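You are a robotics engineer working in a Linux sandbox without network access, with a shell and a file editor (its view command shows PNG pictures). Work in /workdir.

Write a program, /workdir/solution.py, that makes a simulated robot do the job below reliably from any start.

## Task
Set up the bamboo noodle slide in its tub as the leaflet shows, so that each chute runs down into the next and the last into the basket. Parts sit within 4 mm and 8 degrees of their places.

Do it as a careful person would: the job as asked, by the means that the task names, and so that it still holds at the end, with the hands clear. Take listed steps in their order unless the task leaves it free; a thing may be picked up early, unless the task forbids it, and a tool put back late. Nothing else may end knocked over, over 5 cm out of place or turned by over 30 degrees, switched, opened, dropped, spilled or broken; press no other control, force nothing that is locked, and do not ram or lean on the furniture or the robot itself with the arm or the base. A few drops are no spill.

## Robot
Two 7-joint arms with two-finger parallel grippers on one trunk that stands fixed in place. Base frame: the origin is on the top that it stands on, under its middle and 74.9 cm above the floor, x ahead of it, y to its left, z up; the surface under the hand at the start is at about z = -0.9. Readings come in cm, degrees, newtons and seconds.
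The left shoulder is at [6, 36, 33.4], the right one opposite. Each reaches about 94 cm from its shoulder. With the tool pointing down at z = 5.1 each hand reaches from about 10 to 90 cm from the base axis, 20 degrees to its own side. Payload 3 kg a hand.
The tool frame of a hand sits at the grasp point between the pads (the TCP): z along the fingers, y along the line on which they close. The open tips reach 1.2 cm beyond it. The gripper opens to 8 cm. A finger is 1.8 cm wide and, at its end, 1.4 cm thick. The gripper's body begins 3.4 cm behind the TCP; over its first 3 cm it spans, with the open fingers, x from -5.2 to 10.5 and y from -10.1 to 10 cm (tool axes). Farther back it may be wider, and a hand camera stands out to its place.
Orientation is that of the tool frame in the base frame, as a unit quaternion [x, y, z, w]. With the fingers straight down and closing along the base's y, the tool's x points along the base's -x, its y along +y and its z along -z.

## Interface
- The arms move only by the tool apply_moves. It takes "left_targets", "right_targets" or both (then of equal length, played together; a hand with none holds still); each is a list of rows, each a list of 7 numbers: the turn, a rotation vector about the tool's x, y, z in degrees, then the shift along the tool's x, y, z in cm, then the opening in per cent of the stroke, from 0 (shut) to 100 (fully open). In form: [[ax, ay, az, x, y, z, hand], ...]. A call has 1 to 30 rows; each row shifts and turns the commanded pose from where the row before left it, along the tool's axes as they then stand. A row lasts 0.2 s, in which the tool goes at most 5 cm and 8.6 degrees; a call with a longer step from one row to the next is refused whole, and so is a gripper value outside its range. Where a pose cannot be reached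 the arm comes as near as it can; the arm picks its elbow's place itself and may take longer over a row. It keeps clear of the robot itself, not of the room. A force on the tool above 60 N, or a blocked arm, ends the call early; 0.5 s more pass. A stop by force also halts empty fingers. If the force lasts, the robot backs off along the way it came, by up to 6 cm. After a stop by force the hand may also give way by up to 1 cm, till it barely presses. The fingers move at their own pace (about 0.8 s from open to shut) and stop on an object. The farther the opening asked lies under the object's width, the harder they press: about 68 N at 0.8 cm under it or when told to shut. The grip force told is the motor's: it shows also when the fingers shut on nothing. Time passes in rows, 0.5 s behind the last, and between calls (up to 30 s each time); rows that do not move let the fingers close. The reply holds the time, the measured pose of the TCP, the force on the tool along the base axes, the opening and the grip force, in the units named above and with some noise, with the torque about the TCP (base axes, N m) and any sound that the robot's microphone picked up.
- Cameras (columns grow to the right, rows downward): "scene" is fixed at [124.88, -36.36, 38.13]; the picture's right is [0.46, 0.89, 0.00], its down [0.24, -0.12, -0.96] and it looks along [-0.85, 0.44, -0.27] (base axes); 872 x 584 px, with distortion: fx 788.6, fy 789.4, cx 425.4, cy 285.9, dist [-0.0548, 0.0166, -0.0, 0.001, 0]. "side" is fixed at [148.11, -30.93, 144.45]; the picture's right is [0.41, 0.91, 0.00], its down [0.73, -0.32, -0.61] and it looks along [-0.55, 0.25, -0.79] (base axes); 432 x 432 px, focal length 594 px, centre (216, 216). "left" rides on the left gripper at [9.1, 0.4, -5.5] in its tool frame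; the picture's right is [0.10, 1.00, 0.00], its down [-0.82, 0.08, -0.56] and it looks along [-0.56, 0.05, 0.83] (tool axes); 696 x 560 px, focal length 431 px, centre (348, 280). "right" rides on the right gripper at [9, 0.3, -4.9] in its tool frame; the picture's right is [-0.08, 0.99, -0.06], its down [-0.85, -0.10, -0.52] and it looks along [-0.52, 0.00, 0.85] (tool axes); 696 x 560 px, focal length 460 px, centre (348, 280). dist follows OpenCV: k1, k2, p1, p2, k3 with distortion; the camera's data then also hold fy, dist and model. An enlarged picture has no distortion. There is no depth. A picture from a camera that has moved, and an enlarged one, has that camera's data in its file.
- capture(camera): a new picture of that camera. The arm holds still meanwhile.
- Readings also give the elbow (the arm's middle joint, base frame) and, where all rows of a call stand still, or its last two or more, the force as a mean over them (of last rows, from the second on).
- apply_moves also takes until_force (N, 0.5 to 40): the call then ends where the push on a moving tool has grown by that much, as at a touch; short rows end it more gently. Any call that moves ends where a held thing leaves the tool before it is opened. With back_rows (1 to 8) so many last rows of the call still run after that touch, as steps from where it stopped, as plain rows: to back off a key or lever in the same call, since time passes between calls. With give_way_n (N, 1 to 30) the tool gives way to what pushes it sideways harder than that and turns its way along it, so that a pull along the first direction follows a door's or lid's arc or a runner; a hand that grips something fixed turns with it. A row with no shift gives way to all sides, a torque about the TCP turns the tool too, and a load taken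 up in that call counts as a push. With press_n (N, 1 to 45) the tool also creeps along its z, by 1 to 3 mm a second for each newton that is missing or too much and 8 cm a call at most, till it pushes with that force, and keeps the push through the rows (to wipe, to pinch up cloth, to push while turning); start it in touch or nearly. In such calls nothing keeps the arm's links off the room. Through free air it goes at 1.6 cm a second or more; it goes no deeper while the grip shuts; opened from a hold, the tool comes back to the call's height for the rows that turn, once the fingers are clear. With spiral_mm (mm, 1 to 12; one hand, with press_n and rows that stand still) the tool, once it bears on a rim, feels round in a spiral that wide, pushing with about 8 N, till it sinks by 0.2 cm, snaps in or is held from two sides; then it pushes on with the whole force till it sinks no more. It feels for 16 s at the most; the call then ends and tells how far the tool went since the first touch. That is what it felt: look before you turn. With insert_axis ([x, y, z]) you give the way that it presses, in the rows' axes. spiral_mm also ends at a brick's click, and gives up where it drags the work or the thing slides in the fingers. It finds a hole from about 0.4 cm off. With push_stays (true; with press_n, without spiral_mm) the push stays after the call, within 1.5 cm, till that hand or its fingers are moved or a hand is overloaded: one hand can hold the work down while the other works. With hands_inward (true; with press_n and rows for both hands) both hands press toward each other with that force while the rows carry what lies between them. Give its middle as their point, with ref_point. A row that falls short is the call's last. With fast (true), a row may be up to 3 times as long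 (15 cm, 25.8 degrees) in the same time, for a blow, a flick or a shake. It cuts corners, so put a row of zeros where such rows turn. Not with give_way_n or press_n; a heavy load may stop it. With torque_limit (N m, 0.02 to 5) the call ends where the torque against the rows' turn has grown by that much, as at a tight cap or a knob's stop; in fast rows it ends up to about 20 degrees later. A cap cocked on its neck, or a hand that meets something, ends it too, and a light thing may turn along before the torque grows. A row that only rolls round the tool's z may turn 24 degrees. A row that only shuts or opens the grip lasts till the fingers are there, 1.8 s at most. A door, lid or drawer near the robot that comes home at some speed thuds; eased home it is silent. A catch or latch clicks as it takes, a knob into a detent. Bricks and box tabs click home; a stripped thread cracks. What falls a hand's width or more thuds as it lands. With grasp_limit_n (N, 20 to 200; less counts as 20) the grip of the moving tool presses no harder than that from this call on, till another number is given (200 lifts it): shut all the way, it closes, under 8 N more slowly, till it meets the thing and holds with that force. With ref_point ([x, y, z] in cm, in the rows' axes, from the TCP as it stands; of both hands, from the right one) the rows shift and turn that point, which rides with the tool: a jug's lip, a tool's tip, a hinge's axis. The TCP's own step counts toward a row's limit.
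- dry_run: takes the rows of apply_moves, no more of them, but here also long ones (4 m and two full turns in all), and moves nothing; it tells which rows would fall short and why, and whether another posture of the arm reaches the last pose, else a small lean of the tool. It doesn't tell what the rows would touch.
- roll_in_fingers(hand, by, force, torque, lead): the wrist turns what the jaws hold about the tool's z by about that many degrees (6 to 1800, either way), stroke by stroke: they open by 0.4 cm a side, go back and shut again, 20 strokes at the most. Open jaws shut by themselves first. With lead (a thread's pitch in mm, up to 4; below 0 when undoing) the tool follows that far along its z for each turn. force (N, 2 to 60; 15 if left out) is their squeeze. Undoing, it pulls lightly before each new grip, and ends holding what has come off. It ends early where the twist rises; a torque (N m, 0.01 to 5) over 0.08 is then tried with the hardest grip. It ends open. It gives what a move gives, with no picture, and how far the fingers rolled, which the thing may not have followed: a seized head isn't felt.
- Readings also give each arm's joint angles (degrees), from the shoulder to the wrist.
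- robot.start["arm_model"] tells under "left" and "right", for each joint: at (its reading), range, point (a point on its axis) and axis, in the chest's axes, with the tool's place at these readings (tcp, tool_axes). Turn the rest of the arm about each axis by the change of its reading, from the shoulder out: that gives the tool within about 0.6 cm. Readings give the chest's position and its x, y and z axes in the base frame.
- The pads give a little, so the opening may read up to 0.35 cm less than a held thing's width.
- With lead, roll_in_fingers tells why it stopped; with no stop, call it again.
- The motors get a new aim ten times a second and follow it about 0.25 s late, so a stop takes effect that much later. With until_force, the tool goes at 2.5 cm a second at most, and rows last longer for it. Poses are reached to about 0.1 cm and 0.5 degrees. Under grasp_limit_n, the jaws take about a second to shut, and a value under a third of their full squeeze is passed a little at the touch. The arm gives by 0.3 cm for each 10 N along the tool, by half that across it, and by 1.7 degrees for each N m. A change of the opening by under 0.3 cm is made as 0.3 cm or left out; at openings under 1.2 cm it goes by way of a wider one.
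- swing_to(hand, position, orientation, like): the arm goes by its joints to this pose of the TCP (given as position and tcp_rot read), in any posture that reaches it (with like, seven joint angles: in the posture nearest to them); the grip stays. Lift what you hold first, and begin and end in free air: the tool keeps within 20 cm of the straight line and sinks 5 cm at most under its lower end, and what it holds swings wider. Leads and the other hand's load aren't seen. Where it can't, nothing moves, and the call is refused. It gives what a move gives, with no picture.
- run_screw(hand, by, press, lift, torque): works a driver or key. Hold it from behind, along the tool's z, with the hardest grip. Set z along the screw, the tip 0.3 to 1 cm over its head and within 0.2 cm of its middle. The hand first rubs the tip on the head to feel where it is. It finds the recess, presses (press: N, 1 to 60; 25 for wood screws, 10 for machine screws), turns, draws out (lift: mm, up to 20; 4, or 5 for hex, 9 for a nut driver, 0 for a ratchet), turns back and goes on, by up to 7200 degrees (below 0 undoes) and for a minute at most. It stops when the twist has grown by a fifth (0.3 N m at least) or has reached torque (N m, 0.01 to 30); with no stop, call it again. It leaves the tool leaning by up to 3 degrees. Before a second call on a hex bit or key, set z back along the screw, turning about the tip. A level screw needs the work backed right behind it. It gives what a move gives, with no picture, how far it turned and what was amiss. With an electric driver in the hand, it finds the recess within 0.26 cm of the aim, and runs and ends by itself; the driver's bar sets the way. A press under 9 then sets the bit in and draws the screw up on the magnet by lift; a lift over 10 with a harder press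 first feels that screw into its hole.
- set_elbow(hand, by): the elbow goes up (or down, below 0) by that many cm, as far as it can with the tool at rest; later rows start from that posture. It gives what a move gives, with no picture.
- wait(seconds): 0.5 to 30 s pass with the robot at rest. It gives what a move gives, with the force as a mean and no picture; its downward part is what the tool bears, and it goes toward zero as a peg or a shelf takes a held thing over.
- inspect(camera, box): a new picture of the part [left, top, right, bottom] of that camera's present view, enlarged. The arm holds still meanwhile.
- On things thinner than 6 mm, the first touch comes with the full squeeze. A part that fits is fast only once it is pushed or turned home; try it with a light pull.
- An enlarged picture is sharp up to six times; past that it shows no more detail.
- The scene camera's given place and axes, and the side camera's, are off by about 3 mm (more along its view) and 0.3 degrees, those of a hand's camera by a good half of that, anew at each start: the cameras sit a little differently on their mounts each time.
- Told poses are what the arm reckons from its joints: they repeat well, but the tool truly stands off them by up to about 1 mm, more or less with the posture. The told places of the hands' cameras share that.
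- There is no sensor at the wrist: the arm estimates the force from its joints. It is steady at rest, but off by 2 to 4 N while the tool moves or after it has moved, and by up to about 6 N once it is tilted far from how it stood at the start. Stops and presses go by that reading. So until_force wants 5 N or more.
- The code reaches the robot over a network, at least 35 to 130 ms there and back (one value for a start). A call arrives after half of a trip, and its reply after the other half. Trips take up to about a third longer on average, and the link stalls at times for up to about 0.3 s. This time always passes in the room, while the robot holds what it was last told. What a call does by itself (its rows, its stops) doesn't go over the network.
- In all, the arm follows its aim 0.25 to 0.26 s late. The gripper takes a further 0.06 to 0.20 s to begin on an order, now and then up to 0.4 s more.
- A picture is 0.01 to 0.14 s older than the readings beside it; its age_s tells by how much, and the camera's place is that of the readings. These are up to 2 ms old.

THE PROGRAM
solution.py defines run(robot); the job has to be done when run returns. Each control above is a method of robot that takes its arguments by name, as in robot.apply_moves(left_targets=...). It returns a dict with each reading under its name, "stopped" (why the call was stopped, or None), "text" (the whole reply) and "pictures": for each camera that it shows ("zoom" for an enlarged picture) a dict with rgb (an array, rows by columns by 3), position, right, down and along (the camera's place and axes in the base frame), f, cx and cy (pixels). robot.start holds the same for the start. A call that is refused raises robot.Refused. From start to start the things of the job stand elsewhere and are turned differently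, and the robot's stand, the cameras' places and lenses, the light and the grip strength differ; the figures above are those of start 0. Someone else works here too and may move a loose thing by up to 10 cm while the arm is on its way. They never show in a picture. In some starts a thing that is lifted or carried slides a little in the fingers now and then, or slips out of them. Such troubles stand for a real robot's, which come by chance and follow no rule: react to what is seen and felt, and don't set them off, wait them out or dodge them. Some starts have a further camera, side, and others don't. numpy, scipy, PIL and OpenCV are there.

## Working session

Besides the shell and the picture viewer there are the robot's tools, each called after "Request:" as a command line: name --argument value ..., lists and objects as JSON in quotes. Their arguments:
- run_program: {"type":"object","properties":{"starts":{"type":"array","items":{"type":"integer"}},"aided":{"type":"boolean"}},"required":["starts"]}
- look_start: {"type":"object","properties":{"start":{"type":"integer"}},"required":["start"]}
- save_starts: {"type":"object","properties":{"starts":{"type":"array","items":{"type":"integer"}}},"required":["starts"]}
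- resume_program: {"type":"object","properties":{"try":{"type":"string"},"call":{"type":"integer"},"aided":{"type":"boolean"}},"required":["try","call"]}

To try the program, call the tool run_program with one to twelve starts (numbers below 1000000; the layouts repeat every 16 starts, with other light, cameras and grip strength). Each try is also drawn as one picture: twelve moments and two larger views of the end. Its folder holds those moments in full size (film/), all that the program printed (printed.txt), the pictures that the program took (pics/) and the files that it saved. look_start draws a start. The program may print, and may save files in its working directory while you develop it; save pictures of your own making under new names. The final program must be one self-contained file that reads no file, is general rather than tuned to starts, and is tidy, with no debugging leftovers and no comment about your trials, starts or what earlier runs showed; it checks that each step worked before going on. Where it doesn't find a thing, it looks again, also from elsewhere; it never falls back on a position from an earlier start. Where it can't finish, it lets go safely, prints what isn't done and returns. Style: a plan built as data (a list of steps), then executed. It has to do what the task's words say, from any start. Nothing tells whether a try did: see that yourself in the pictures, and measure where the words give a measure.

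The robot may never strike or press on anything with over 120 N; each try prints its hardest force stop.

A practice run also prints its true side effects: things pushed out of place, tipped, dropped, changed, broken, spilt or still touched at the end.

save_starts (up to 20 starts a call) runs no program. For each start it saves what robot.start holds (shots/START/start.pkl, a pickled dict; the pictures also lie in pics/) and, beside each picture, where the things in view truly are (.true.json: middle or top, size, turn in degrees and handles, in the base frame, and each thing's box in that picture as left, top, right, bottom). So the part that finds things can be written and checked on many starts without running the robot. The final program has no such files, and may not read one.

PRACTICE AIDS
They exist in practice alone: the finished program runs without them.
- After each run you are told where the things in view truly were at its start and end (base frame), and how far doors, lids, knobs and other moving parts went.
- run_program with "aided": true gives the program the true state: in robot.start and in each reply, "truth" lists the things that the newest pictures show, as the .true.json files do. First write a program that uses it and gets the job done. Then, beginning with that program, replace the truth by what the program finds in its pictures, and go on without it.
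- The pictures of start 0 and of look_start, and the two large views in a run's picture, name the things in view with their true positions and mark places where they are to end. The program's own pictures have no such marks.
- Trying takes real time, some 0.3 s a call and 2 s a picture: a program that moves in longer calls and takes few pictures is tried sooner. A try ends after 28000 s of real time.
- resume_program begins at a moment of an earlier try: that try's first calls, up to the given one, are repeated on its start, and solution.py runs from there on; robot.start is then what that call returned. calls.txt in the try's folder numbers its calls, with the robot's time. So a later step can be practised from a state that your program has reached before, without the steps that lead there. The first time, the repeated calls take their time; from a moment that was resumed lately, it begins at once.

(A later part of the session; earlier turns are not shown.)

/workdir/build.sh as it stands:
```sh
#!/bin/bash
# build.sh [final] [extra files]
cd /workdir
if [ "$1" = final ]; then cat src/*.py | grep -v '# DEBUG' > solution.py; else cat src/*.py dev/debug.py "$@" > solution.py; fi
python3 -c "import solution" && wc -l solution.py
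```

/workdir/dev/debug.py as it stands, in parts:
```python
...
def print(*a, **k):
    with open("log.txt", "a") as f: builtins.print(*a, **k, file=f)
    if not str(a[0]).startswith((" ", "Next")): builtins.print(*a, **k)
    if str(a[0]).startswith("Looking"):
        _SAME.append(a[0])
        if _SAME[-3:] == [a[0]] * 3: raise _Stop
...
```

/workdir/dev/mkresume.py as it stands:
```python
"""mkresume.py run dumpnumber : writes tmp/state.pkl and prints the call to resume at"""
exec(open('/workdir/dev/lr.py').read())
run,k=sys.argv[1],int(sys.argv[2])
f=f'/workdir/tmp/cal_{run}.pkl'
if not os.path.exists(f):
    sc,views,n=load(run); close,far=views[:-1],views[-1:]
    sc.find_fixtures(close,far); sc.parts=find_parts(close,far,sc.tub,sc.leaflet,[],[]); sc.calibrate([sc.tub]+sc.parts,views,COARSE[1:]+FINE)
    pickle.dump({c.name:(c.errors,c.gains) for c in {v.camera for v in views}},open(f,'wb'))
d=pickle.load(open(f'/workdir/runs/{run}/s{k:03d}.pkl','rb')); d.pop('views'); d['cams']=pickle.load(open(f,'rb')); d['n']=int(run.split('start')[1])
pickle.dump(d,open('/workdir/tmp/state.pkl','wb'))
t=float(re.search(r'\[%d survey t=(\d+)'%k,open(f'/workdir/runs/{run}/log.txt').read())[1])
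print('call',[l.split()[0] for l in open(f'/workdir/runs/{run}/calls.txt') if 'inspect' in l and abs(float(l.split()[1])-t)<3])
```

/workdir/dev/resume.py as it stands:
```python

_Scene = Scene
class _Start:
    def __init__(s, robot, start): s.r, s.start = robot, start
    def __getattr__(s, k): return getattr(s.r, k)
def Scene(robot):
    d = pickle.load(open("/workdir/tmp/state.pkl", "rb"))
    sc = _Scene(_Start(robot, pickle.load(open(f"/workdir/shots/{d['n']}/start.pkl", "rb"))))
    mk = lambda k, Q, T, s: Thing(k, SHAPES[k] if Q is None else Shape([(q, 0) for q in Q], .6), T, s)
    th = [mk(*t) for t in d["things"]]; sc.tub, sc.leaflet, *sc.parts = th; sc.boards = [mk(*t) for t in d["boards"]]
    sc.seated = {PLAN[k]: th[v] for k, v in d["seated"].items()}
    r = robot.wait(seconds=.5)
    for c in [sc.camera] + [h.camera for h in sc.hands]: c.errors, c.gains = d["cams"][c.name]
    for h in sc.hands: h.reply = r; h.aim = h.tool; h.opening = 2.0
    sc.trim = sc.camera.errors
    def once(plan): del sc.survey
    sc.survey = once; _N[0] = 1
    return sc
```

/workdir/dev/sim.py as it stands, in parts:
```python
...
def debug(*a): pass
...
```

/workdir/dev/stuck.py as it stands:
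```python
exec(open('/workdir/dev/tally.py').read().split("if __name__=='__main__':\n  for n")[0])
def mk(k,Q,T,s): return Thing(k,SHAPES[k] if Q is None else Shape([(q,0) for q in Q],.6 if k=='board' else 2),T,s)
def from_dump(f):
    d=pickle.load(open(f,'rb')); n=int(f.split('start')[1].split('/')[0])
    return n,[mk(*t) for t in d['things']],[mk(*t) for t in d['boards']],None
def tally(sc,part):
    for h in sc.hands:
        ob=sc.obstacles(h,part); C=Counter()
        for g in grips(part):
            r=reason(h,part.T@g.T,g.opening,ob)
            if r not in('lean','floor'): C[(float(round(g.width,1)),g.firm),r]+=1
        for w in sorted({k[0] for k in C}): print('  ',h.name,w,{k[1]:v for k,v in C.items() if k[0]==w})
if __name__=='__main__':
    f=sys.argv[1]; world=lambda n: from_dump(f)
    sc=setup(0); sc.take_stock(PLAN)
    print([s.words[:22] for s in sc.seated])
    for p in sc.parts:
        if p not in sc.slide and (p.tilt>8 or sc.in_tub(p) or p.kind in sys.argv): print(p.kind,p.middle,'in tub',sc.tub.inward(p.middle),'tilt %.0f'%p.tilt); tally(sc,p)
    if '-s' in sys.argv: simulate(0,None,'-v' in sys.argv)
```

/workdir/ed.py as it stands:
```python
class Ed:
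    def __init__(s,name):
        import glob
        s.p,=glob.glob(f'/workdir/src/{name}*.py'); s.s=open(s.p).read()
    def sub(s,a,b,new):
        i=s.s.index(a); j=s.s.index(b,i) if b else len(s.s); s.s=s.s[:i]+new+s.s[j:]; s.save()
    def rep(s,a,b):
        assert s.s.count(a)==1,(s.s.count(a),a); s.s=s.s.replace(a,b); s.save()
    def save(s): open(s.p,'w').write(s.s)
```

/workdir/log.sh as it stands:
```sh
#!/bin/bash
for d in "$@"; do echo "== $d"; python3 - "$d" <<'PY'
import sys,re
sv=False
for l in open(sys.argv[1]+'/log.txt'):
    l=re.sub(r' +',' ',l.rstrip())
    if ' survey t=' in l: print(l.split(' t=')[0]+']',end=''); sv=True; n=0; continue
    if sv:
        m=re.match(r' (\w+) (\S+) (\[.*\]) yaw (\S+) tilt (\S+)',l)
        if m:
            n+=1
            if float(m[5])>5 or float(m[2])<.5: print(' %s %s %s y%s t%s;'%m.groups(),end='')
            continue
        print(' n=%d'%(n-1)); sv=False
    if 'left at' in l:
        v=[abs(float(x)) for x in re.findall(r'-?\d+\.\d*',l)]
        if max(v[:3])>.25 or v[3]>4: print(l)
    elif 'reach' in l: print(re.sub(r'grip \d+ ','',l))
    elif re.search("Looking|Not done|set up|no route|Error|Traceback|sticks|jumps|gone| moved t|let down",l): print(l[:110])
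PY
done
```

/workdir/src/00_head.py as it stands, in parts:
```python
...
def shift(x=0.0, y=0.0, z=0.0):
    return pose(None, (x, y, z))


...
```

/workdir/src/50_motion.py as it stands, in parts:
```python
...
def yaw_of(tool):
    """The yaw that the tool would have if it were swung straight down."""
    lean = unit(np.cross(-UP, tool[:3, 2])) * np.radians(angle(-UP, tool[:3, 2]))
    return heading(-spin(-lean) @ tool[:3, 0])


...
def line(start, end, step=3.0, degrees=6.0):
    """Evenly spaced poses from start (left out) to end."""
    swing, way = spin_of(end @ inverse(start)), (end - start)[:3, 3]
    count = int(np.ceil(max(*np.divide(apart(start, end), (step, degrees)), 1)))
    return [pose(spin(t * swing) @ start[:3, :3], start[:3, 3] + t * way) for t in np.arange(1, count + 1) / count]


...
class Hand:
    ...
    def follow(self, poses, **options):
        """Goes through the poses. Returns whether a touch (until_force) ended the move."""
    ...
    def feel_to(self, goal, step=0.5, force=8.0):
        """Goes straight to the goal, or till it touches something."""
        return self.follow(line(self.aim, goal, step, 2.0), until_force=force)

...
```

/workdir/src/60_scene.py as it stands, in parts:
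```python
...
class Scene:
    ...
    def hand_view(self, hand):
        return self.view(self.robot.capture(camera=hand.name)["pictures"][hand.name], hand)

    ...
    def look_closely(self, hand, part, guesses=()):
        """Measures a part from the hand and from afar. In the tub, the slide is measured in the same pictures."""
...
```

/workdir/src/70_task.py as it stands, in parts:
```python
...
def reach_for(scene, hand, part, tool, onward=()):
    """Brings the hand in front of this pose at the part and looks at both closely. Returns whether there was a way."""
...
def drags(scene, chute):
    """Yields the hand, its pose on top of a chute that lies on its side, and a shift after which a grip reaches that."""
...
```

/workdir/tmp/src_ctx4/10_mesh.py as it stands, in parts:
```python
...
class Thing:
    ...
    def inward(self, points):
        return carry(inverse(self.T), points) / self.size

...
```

View /workdir/tmp/m.jpg

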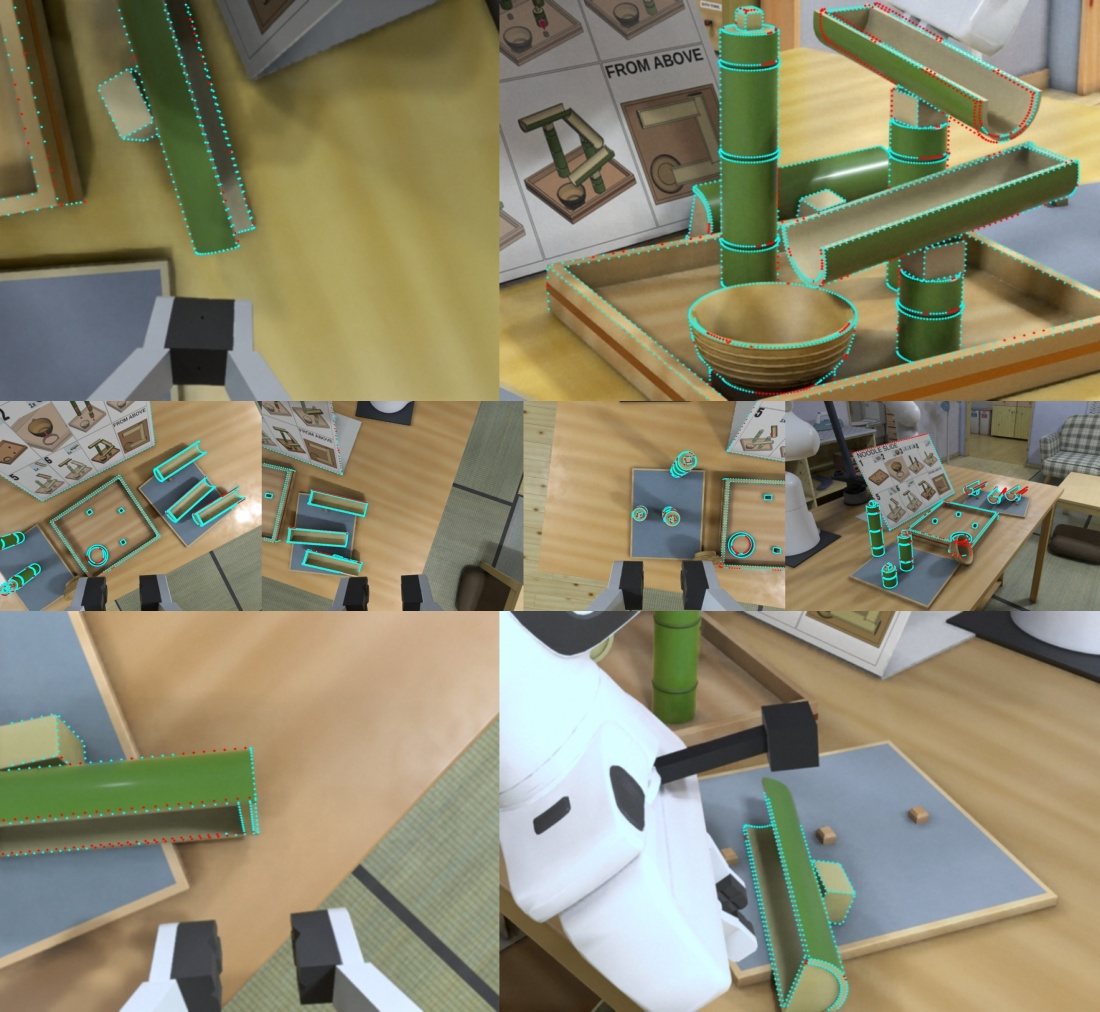

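```bash
cd /workdir && cat tmp/a.txt tmp/b.txt | sed 's/  */ /g'; export OMP_NUM_THREADS=1 OPENBLAS_NUM_THREADS=1; python3 dev/mkresume.py 017_start39 27; python3 - <<'EOF'
import sys; sys.path.insert(0,'/workdir')
from ed import Ed
e=Ed('50')
e.rep('''            if why or distance > 0.8 or degrees > 3:
''','''            if why or distance > 0.8 or degrees > 3:
                if not why: print("      short by", (self.tool - self.aim)[:3, 3], degrees, self.joints, self.reply[self.name + "_ft_force"], [l for l in self.reply.get("text", "").splitlines() if not l.startswith(("left_", "right_", "chest", "t:"))])  # DEBUG
''')
EOF
cat > tmp/x2.py <<'EOF'
SPARE_ROUNDS = -6
EOF
./build.sh dev/resume.py tmp/x2.py
```

```text
56 7 leaf 0.78 min 0.62 basket far 78 53 90 93 59 60 72 83 53 err 0.18 [ 0.54 0.09 -0.05] [-0.15 0.05 -0.36] 45s
49 7 leaf 0.84 min 0.69 chute far 79 50 93 80 76 75 72 85 80 err 0.12 [0.36 0.25 0.3 ] [ 0.07 -0.1 -0.28] 45s
52 7 leaf 0.78 min 0.66 chute far 89 45 87 86 84 71 58 57 58 err 0.14 [ 0.16 0.29 -0.18] [0.01 0.09 0.01] 48s
54 7 leaf 0.77 min 0.72 chute far 72 53 95 92 68 56 94 67 78 err 0.17 [ 0.12 -0.07 -0.06] [ 0.14 -0.01 0.14] 44s
58 7 leaf 0.72 min 0.72 short far 83 60 88 79 62 52 73 49 89 err 0.08 [-0.15 0.05 0.19] [ 0.11 -0.02 0.1 ] 46s
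62 7 leaf 0.76 min 0.61 chute far 87 69 98 100 88 80 81 57 58 err 0.18 [-0.03 0.03 -0.24] [ 0. -0.13 0.1 ] 56s
48 7 leaf 0.82 min 0.74 chute far 91 67 90 77 81 79 72 61 84 err 0.13 [-0.09 -0.01 -0.19] [ 0.03 0.01 -0.24] 48s
32 7 leaf 0.80 min 0.64 short far 88 67 96 83 82 91 77 66 83 err 0.10 [-0.07 0.08 -0.04] [ 0.17 -0.04 -0.09] 49s
34 7 leaf 0.80 min 0.62 chute far 72 51 81 65 92 60 96 90 41 err 0.10 [-0.07 -0.03 -0.07] [-0.04 0. -0.26] 48s
37 7 leaf 0.81 min 0.63 short far 88 45 67 77 73 75 84 95 86 err 0.18 [0.02 0. 0.22] [ 0.12 -0.14 0.55] 52s
39 7 leaf 0.80 min 0.69 short far 87 51 96 80 96 57 80 66 93 err 0.10 [-0.02 -0.21 -0.09] [ 0.08 -0.07 0.02] 50s
41 7 leaf 0.78 min 0.69 short far 86 62 94 92 78 79 71 76 84 err 0.17 [-0.03 -0.04 -0.15] [ 0.07 -0.11 0.01] 47s
44 7 leaf 0.78 min 0.66 medium far 85 66 80 80 86 86 80 73 80 err 0.13 [-0.02 -0.05 0.13] [-0.07 0.08 -0.27] 46s
0 7 leaf 0.78 min 0.68 short far 83 71 93 74 78 91 55 57 87 err 0.14 [ 0.05 -0. -0.01] [ 0.12 0.07 -0.18] 48s
2 7 leaf 0.81 min 0.66 chute far 80 48 85 78 62 96 54 95 48 err 0.11 [ 0.14 -0.08 -0.07] [0.28 0.01 0.28] 45s
20 7 leaf 0.82 min 0.63 short far 86 67 85 79 79 71 86 94 86 err 0.15 [ 0.24 -0.12 -0.48] [ 0.01 -0.12 0.04] 42s
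6 7 leaf 0.77 min 0.59 chute far 77 59 87 79 70 79 86 73 61 err 0.16 [-0.2 -0.12 0.19] [-0. -0.18 0.16] 42s
9 7 leaf 0.83 min 0.73 short far 82 59 95 91 71 67 76 69 91 err 0.09 [0.23 0.11 0.18] [ 0. -0.13 -0.37] 43s
30 7 leaf 0.82 min 0.67 chute far 80 50 79 84 77 74 71 72 63 err 0.14 [-0.06 0.16 -0.1 ] [ 0.03 -0.13 0.31] 48s
57 7 leaf 0.66 min 0.69 chute far 81 61 94 96 55 68 78 96 56 err 0.21 [ 0.76 -0.33 0.06] [ 0.19 -0.13 -0.11] 45s
51 7 leaf 0.74 min 0.67 medium far 75 67 82 82 70 74 74 66 77 err 0.16 [-0.21 -0.21 -0.05] [-0.11 0.16 -0.32] 46s
53 7 leaf 0.82 min 0.72 basket far 90 62 66 90 79 76 73 86 72 err 0.15 [0.09 0.02 0.02] [ 0.18 -0.07 0.02] 47s
55 7 leaf 0.78 min 0.64 short far 84 57 77 90 80 74 83 77 82 err 0.18 [ 0.23 0.31 -0.1 ] [-0.15 -0.09 -0. ] 46s
61 7 leaf 0.76 min 0.60 short far 88 61 79 68 77 93 90 65 67 err 0.18 [0.13 0.32 0.02] [ 0.06 0.06 -0.31] 51s
43 7 leaf 0.78 min 0.72 chute far 89 67 90 93 64 80 82 70 59 err 0.10 [ 0.04 -0.11 -0.38] [0.1 0.08 0.01] 45s
50 7 leaf 0.82 min 0.73 short far 84 44 86 83 79 76 83 65 73 err 0.19 [ 0.14 -0.37 -0.07] [-0.05 -0.07 0.01] 46s
33 7 leaf 0.75 min 0.68 chute far 74 46 93 85 73 90 53 60 57 err 0.17 [ 0.06 0.18 -0.09] [ 0.04 0.18 -0.07] 47s
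36 7 leaf 0.74 min 0.73 chute far 78 48 65 92 69 76 92 84 66 err 0.20 [-0.04 -0.09 -0.13] [-0.17 0.13 0.04] 50s
38 7 leaf 0.79 min 0.53 short far 77 63 66 88 67 77 66 90 73 err 0.16 [-0.03 -0.27 0. ] [-0.06 0.16 -0.25] 48s
40 7 leaf 0.74 min 0.71 chute far 79 42 94 93 91 41 77 46 61 err 0.13 [0.15 0.14 0.11] [ 0.19 -0.05 -0.3 ] 50s
42 7 leaf 0.82 min 0.71 basket far 79 63 98 89 93 45 68 76 57 err 0.15 [0.12 0.06 0.07] [-0.04 0.29 -0.16] 47s
45 7 leaf 0.76 min 0.58 short far 76 61 70 74 85 81 78 55 69 err 0.15 [-0.19 -0.03 0.07] [0.1 0.06 0.14] 49s
17 7 leaf 0.76 min 0.64 chute far 84 64 87 84 74 65 75 74 65 err 0.13 [0.25 0.04 0.07] [-0.06 0.02 0.1 ] 42s
3 7 leaf 0.81 min 0.68 chute far 81 52 88 88 86 64 71 66 63 err 0.17 [0.31 0.28 0.06] [-0.12 0.01 0.12] 42s
5 7 leaf 0.78 min 0.71 chute far 88 59 65 84 90 71 77 70 88 err 0.08 [-0.22 -0.06 -0.04] [-0.04 0.08 -0.32] 42s
23 7 leaf 0.81 min 0.68 chute far 90 55 94 91 79 61 89 69 70 err 0.13 [ 0.17 -0.07 -0.14] [-0.06 0.02 -0.41] 43s
13 7 leaf 0.84 min 0.59 short far 87 72 84 83 79 96 89 82 77 err 0.10 [ 0.07 0.05 -0.16] [-0.18 -0.02 -0.06] 45s
47 7 leaf 0.85 min 0.73 chute far 77 63 87 94 85 75 82 75 88 err 0.16 [-0.3 0.05 -0.02] [0.02 0.02 0.06] 43s
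call ['399']
1765 solution.py
```

Request:
resume_program --try "017_start39" --call 399

```text
start 39: the program ran to its end; ended at 855 s after 12 calls; force stops 0; side effects: none; picture: runs/019_start39/film.png
truly, at the start (base frame, cm): noodle tub middle [50.8, 14.0, 1.1], turned 74.0 degrees; catch basket middle [57.6, -9.4, 2.3], turned 85.0 degrees; short bamboo post middle [49.5, -24.1, 3.5], turned -165.0 degrees; bamboo chute middle [64.7, 36.8, 3.2], turned -62.0 degrees; medium bamboo post middle [41.2, -18.4, 6.5], turned 115.0 degrees; bamboo chute middle [52.2, 41.3, 3.2], turned -100.0 degrees; tall bamboo post middle [45.2, -6.0, 9.5], turned -157.0 degrees; bamboo chute middle [40.4, 43.2, 2.4], turned 85.0 degrees; bamboo post board middle [53.3, -16.2, -0.2], turned 91.0 degrees; chute board middle [54.5, 41.1, 0.2], turned 68.0 degrees
truly, at the end (base frame, cm): noodle tub middle [50.8, 14.0, 1.1], turned 74.0 degrees; catch basket middle [54.6, 4.7, 2.8], turned -37.0 degrees; short bamboo post middle [58.4, 14.1, 3.9], turned -106.0 degrees; bamboo chute middle [58.5, 14.2, 8.9], turned -106.0 degrees; medium bamboo post middle [50.9, 22.1, 7.0], turned -15.0 degrees; bamboo chute middle [50.7, 22.1, 14.9], turned -13.0 degrees; tall bamboo post middle [42.9, 14.6, 10.0], turned 164.0 degrees; bamboo chute middle [35.1, 28.0, 1.4], turned 91.0 degrees
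Looking again: the left hand fell short of its aim.
Not done: chute onto the tall post, running into the middle chute
```

```bash
cd /workdir && cat runs/019_start39/log.txt | cut -c1-600; cat runs/019_start39/calls.txt | tail -12; ls runs/019_start39/film
```

```text
Next: chute onto the tall post, running into the middle chute.
      [2 close t=834 cpu=17] chute 0.77 [35.24 27.73  1.46] yaw 88.3 tilt 75.7 | tub 0.00 [50.81 14.02  0.99] yaw 74.0 tilt 0.0
      unmoved tub 0.81      unmoved leaflet 0.84      unmoved chute 0.78      unmoved chute 0.45      unmoved short 0.79      unmoved tall 0.98      unmoved basket 0.77      unmoved chute 0.73
   drag reach left [35.2 27.7  1.5] cost 0 by [-0.1 15.   0. ] lean 32
      short by [ 0.07 -0.06 -4.64] 0.20334537229541882 [-31.4  22.3   1.8 148.   24.   40.4   8.1] [2.4, -1.9, 0.6] ["left joints allow a turn about the tool's z of: [280.0, -120.0]"]
Looking again: the left hand fell short of its aim.
Not done: chute onto the tall post, running into the middle chute
400 814.0 s wait
401 829.2 s dry_run
402 834.2 s apply_moves
403 834.3 s capture
404 834.5 s inspect
405 835.5 s inspect
406 839.1 s apply_moves
407 840.6 s apply_moves
408 846.8 s apply_moves
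409 850.5 s apply_moves
410 850.7 s dry_run
411 855.3 s apply_moves
00_0s.png
01_27s.png
02_52s.png
03_92s.png
04_152s.png
05_196s.png
06_249s.png
07_316s.png
08_395s.png
09_588s.png
10_730s.png
11_855s.png
```

```bash
cd /workdir && head -8 runs/014_start39/printed.txt | cut -c1-200; cat > tmp/x2.py <<'EOF'

def run(robot):
    sc = Scene(robot)
    part = max(sc.parts, key=lambda p: p.tilt)
    hand, tool, change = next(drags(sc, part)); hand.opening = 0
    print(part.inward(tool[:3, 3]), tool[:3, 2], yaw_of(tool))
    reach_for(sc, hand, part, tool)
    hand.feel_to(shift(z=1) @ tool); print(hand.reply["left_ft_force"])
    print("touch", hand.feel_to(shift(z=-.7) @ tool, .25, force=6), (hand.tool - tool)[:3, 3], hand.reply["left_ft_force"])
    V = [sc.hand_view(hand)]
    for k, f in enumerate((7, 12, 20)):
        hand.follow([hand.aim] * 6, press_n=f, insert_axis=(-hand.aim[2, :3]).tolist()); hand.aim = hand.tool
        print("press", (hand.tool - tool)[:3, 3], hand.reply["left_ft_force"])
        try: hand.follow([hand.aim] * 5 + line(hand.aim, shift(y=1.0) @ hand.aim, 0.3), press_n=f, insert_axis=(-hand.aim[2, :3]).tolist())
        except Trouble as t: print("T", t)
        print("drag", (hand.tool - tool)[:3, 3], hand.reply["left_ft_force"]); hand.aim = hand.tool
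        V += sc.look_closely(hand, part)[:1]; print(part.middle)
    debug("end", sc, V, [])
EOF
./build.sh dev/resume.py tmp/x2.py
```

```text
strain 3.8418430270574464 -14.999999999999996 14.999999999999996
touch True [ 0.1  -0.17  0.41] [0.6, 1.1, -0.3]
drag [0.74 3.77 0.42] [-0.1, -5.5, 8.3]
drag [1.17 7.71 0.42] [1.1, -4.2, 6.2]
drag [ 1.63 11.68  0.44] [1.2, -5.2, 7.0]
text t: 830.5
left_position: [34.71, 44.86, 5.36]
left_tcp_rot: [0.129, 0.983, 0.014, -0.131]
1782 solution.py
```

Request:
resume_program --try "017_start39" --call 399

```text
start 39: the program crashed; ended at 848 s after 21 calls; force stops 0; side effects: slide tall chute is still touched; picture: runs/020_start39/film.png
truly, at the start (base frame, cm): noodle tub middle [50.8, 14.0, 1.1], turned 74.0 degrees; catch basket middle [57.6, -9.4, 2.3], turned 85.0 degrees; short bamboo post middle [49.5, -24.1, 3.5], turned -165.0 degrees; bamboo chute middle [64.7, 36.8, 3.2], turned -62.0 degrees; medium bamboo post middle [41.2, -18.4, 6.5], turned 115.0 degrees; bamboo chute middle [52.2, 41.3, 3.2], turned -100.0 degrees; tall bamboo post middle [45.2, -6.0, 9.5], turned -157.0 degrees; bamboo chute middle [40.4, 43.2, 2.4], turned 85.0 degrees; bamboo post board middle [53.3, -16.2, -0.2], turned 91.0 degrees; chute board middle [54.5, 41.1, 0.2], turned 68.0 degrees
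truly, at the end (base frame, cm): noodle tub middle [50.8, 14.0, 1.1], turned 74.0 degrees; catch basket middle [54.6, 4.7, 2.8], turned -37.0 degrees; short bamboo post middle [58.4, 14.1, 3.9], turned -106.0 degrees; bamboo chute middle [58.5, 14.2, 8.9], turned -106.0 degrees; medium bamboo post middle [50.9, 22.1, 7.0], turned -15.0 degrees; bamboo chute middle [50.7, 22.1, 14.9], turned -13.0 degrees; tall bamboo post middle [42.9, 14.6, 10.0], turned 164.0 degrees; bamboo chute middle [35.2, 28.9, 4.1], turned 88.0 degrees; chute board middle [54.5, 41.1, 0.2], turned 67.0 degrees; noodle slide leaflet middle [20.2, 8.3, 12.7], turned 87.0 degrees; white paper panel middle [43.1, 49.2, -32.8], turned 91.0 degrees; mill bedstone middle [36.4, 30.9, -38.2], turned 91.0 degrees
[ 6.04 -3.17  3.98] [-0.26 -0.46 -0.85] 59.99999999999999
[2.6, -0.1, 0.2]
touch True [0.12 0.05 0.51] [2.1, -1.1, 1.8]
press [0.14 0.05 0.47] [0.6, -2.2, 8.0]
drag [0.08 1.07 0.47] [1.3, -1.3, 6.2]
[35.24 27.75  1.48]
press [0.18 1.08 0.47] [0.6, -0.3, 10.9]
drag [0.08 2.07 0.46] [0.1, -2.3, 14.3]
[35.16 28.11  2.45]
press [0.17 2.08 0.49] [-0.7, -2.7, 21.4]
drag [0.21 3.17 0.44] [1.4, 0.9, 17.8]
Traceback (most recent call last):
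  File "solution.py", line 1781, in run
    V += sc.look_closely(hand, part)[:1]; print(part.middle)
         ~~~~~~~~~~~~~~~^^^^^^^^^^^^
  File "solution.py", line 1350, in look_closely
    raise Trouble(f"the {part.name} is not where it should be")
<run_path>.Trouble: the chute is not where it should be
```

```bash
cd /workdir && ./log.sh runs/017_start54 | cut -c1-150 | head -24; for r in 017_start55 017_start54 017_start62 015_start50; do awk '{print $NF}' runs/$r/calls.txt | uniq -c | awk '$2=="dry_run" && $1>1 {printf "%s ", $1} END {print ""}'; done;  export OMP_NUM_THREADS=1 OPENBLAS_NUM_THREADS=1 && ( (python3 dev/stuck.py runs/017_start55/s007.pkl -s;  python3 dev/stuck.py runs/015_start50/s013.pkl -s ) > tmp/a.txt 2>&1 & (python3 dev/stuck.py runs/017_start54/s003.pkl -s; python3 dev/stuck.py runs/017_start62/s041.pkl -s )> tmp/b.txt 2>&1; wait);  grep -v "^   left (\|^   right (" tmp/a.txt tmp/b.txt -h | cut -c1-200
```

```text
== runs/017_start54
 [1 survey] n=7
 reach right basket [ 65. -14.8 1.9] cost 3.7 [ 3.5 -2.2 3.3] lean 20 open 2.2
Looking again: TEST DROP in row 27.
 [3 survey] n=7
 reach left basket [58.4 -4. 1. ] cost 4.0 [3.7 1.9 3.3] lean 20 open 2.2
Looking again: there is no free way for the basket.
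The basket is let down where it is: there is no free way for the basket.
 [6 survey] n=7
 reach left tall [ 50.6 -10.6 8.8] cost 3.4 [-0. -0. 15.4] lean 0 open 6.0
 reach left medium [ 44. -12.8 5.9] cost 3.4 [-0. -0. 9.6] lean 0 open 6.0
 reach left short [ 45.5 -28.4 3. ] cost 4.6 [0. 0. 3.8] lean 0 open 6.0
 reach left chute [60.4 41.9 2.7] cost 3.8 [-1. 0. 4.1] lean 8 open 6.4
Looking again: TEST DROP in row 18.
 [20 survey] [21 survey] n=6
 reach right chute [56.6 15.9 8.2] cost 3.8 [ 2. -0. 3.7] lean 8 open 6.4 STOPOVER
Looking again: its part is out of sight or out of reach.
 [26 survey] n=7
 reach right chute [ 54. -17.9 2.8] cost 3.8 [ 2. -0. 3.7] lean 8 open 6.4
 reach left chute [49.4 41.7 2.7] cost 4.0 [-1. 0. 4.1] lean 8 open 6.4
 reach right chute [22.8 39.3 2. ] cost 6.6 [-2. 0. 4.2] lean 22 open 6.4
Looking again: TEST DROP in row 20.
 [36 survey] chute 0.71 [29.6 40.24 1.01] y-49.4 t75.9; n=7
 reach left chute [29.6 40.2 1. ] cost 10.5 [0. 1.2 0. ] lean 24 open 4.2 STOPOVER




['basket into the ring']
tall [55.51 15.42  2.5 ] in tub [ 2.54 -3.86  3.03] tilt 90
0 OK 9 rows 1081 slack 12 cpu 33 noroute 0 trouble 0 l:t13.6 l:t9.4 l:m3.3 r:s4.1 l:c3.9 l:c3.7 l:c4.4
['basket into the ring', 'tall post onto its peg']
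medium [50.17  2.7   2.89] in tub [-1.19 -0.23  3.01] tilt 90
0 OK 9 rows 939 slack 13 cpu 33 noroute 0 trouble 0 l:m10.9 r:m10.2 r:s4.5 l:c4.2 l:c3.2 l:c6.8
Traceback (most recent call last):
  File "/workdir/dev/stuck.py", line 15, in <module>
    sc=setup(0); sc.take_stock(PLAN)
  File "<string>", line 18, in setup
  File "/workdir/dev/stuck.py", line 14, in <lambda>
    f=sys.argv[1]; world=lambda n: from_dump(f)
                                   ~~~~~~~~~^^^
  File "/workdir/dev/stuck.py", line 4, in from_dump
    d=pickle.load(open(f,'rb')); n=int(f.split('start')[1].split('/')[0])
                  ~~~~^^^^^^^^
FileNotFoundError: [Errno 2] No such file or directory: 'runs/017_start54/s003.pkl'
Traceback (most recent call last):
  File "/workdir/dev/stuck.py", line 15, in <module>
    sc=setup(0); sc.take_stock(PLAN)
  File "<string>", line 18, in setup
  File "/workdir/dev/stuck.py", line 14, in <lambda>
    f=sys.argv[1]; world=lambda n: from_dump(f)
                                   ~~~~~~~~~^^^
  File "/workdir/dev/stuck.py", line 4, in from_dump
    d=pickle.load(open(f,'rb')); n=int(f.split('start')[1].split('/')[0])
                  ~~~~^^^^^^^^
FileNotFoundError: [Errno 2] No such file or directory: 'runs/017_start62/s041.pkl'
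```

```bash
cd /workdir && for r in 017_start54 017_start55 017_start62 015_start50; do echo == $r; grep -v "settle\|unmoved" runs/$r/log.txt | grep -B5 "^Looking again: there is no free" | cut -c1-150; done; for r in 017_start55 015_start50; do grep -A1 "close t=" runs/$r/log.txt | grep -o "\[[0-9]* close t=[0-9]*" | sed -n '6,13p' | tr '\n' ' '; echo; done
```

```text
== 017_start54
   gripped 0.3 0.4 miss [ 0.02  0.01 -0.02]
   carry strain 2.6 rows 20 top 10
      [5 close t=293 cpu=75] basket 0.52 [56.15  6.5   4.77] yaw 63.9 tilt 12.5 | tub 0.86 [49.62 13.5   0.69] yaw 91.5 tilt 0.0
      in hand moved [-0.04 -0.01 -0.83] [ -6.6 -10.3   3.1]
   at [0.71 0.69 2.49] deg 12.5
Looking again: there is no free way for the basket.
== 017_start55
         tall 0.97 [55.51 15.42  2.5 ] yaw -61.4 tilt 89.7
Next: tall post onto its peg.
   reach left tall [55.5 15.4  2.5] cost 13.6 grip 2003 [-0.7 -0.2 15.7] lean 15 open 6.1 STOPOVER
      [8 close t=336 cpu=115] tall 0.98 [55.37 15.44  2.52] yaw -61.9 tilt 90.0 | tub 0.83 [50.79 13.98  1.02] yaw 73.9 tilt 0.0
   gripped 3.64 3.75 miss [ 0.03  0.01 -0.02]
Looking again: there is no free way for the tall post.
== 017_start62
   gripped 2.9 2.93 miss [-0.09  0.01 -0.04]
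   carry strain 2.8 rows 50 top 15
      [43 close t=1372 cpu=326] chute 0.82 [51.43 24.81  5.03] yaw -8.0 tilt 115.5 | tub 0.88 [50.24  1.29  1.36] yaw 82.7 tilt 0.0
      in hand moved [-0.57  0.09  0.  ] [-0.4 10.5  0.7]
   at [-0.02 -0.49  2.37] deg 10.7
Looking again: there is no free way for the chute.
== 015_start50
         medium 0.94 [50.17  2.7   2.89] yaw -12.0 tilt 89.8
Next: medium post onto its peg.
   reach left medium [50.2  2.7  2.9] cost 10.9 grip 900 [-0.7  0.1  1. ] lean 20 open 6.0 STOPOVER
      [14 close t=556 cpu=159] medium 1.00 [50.14  2.78  2.91] yaw -10.7 tilt 90.1 | tub 0.89 [50.15  4.    1.49] yaw 78.9 tilt 0.0
   gripped 3.5 3.61 miss [-0.06 -0.02  0.02]
Looking again: there is no free way for the medium post.
[8 close t=336 [10 close t=491 [11 close t=509 [12 close t=516 [13 close t=520 [14 close t=563 [15 close t=582 [16 close t=586 
[8 close t=330 [9 close t=357 [10 close t=365 [11 close t=369 [12 close t=391 [14 close t=556 [16 close t=702 [17 close t=730 
```

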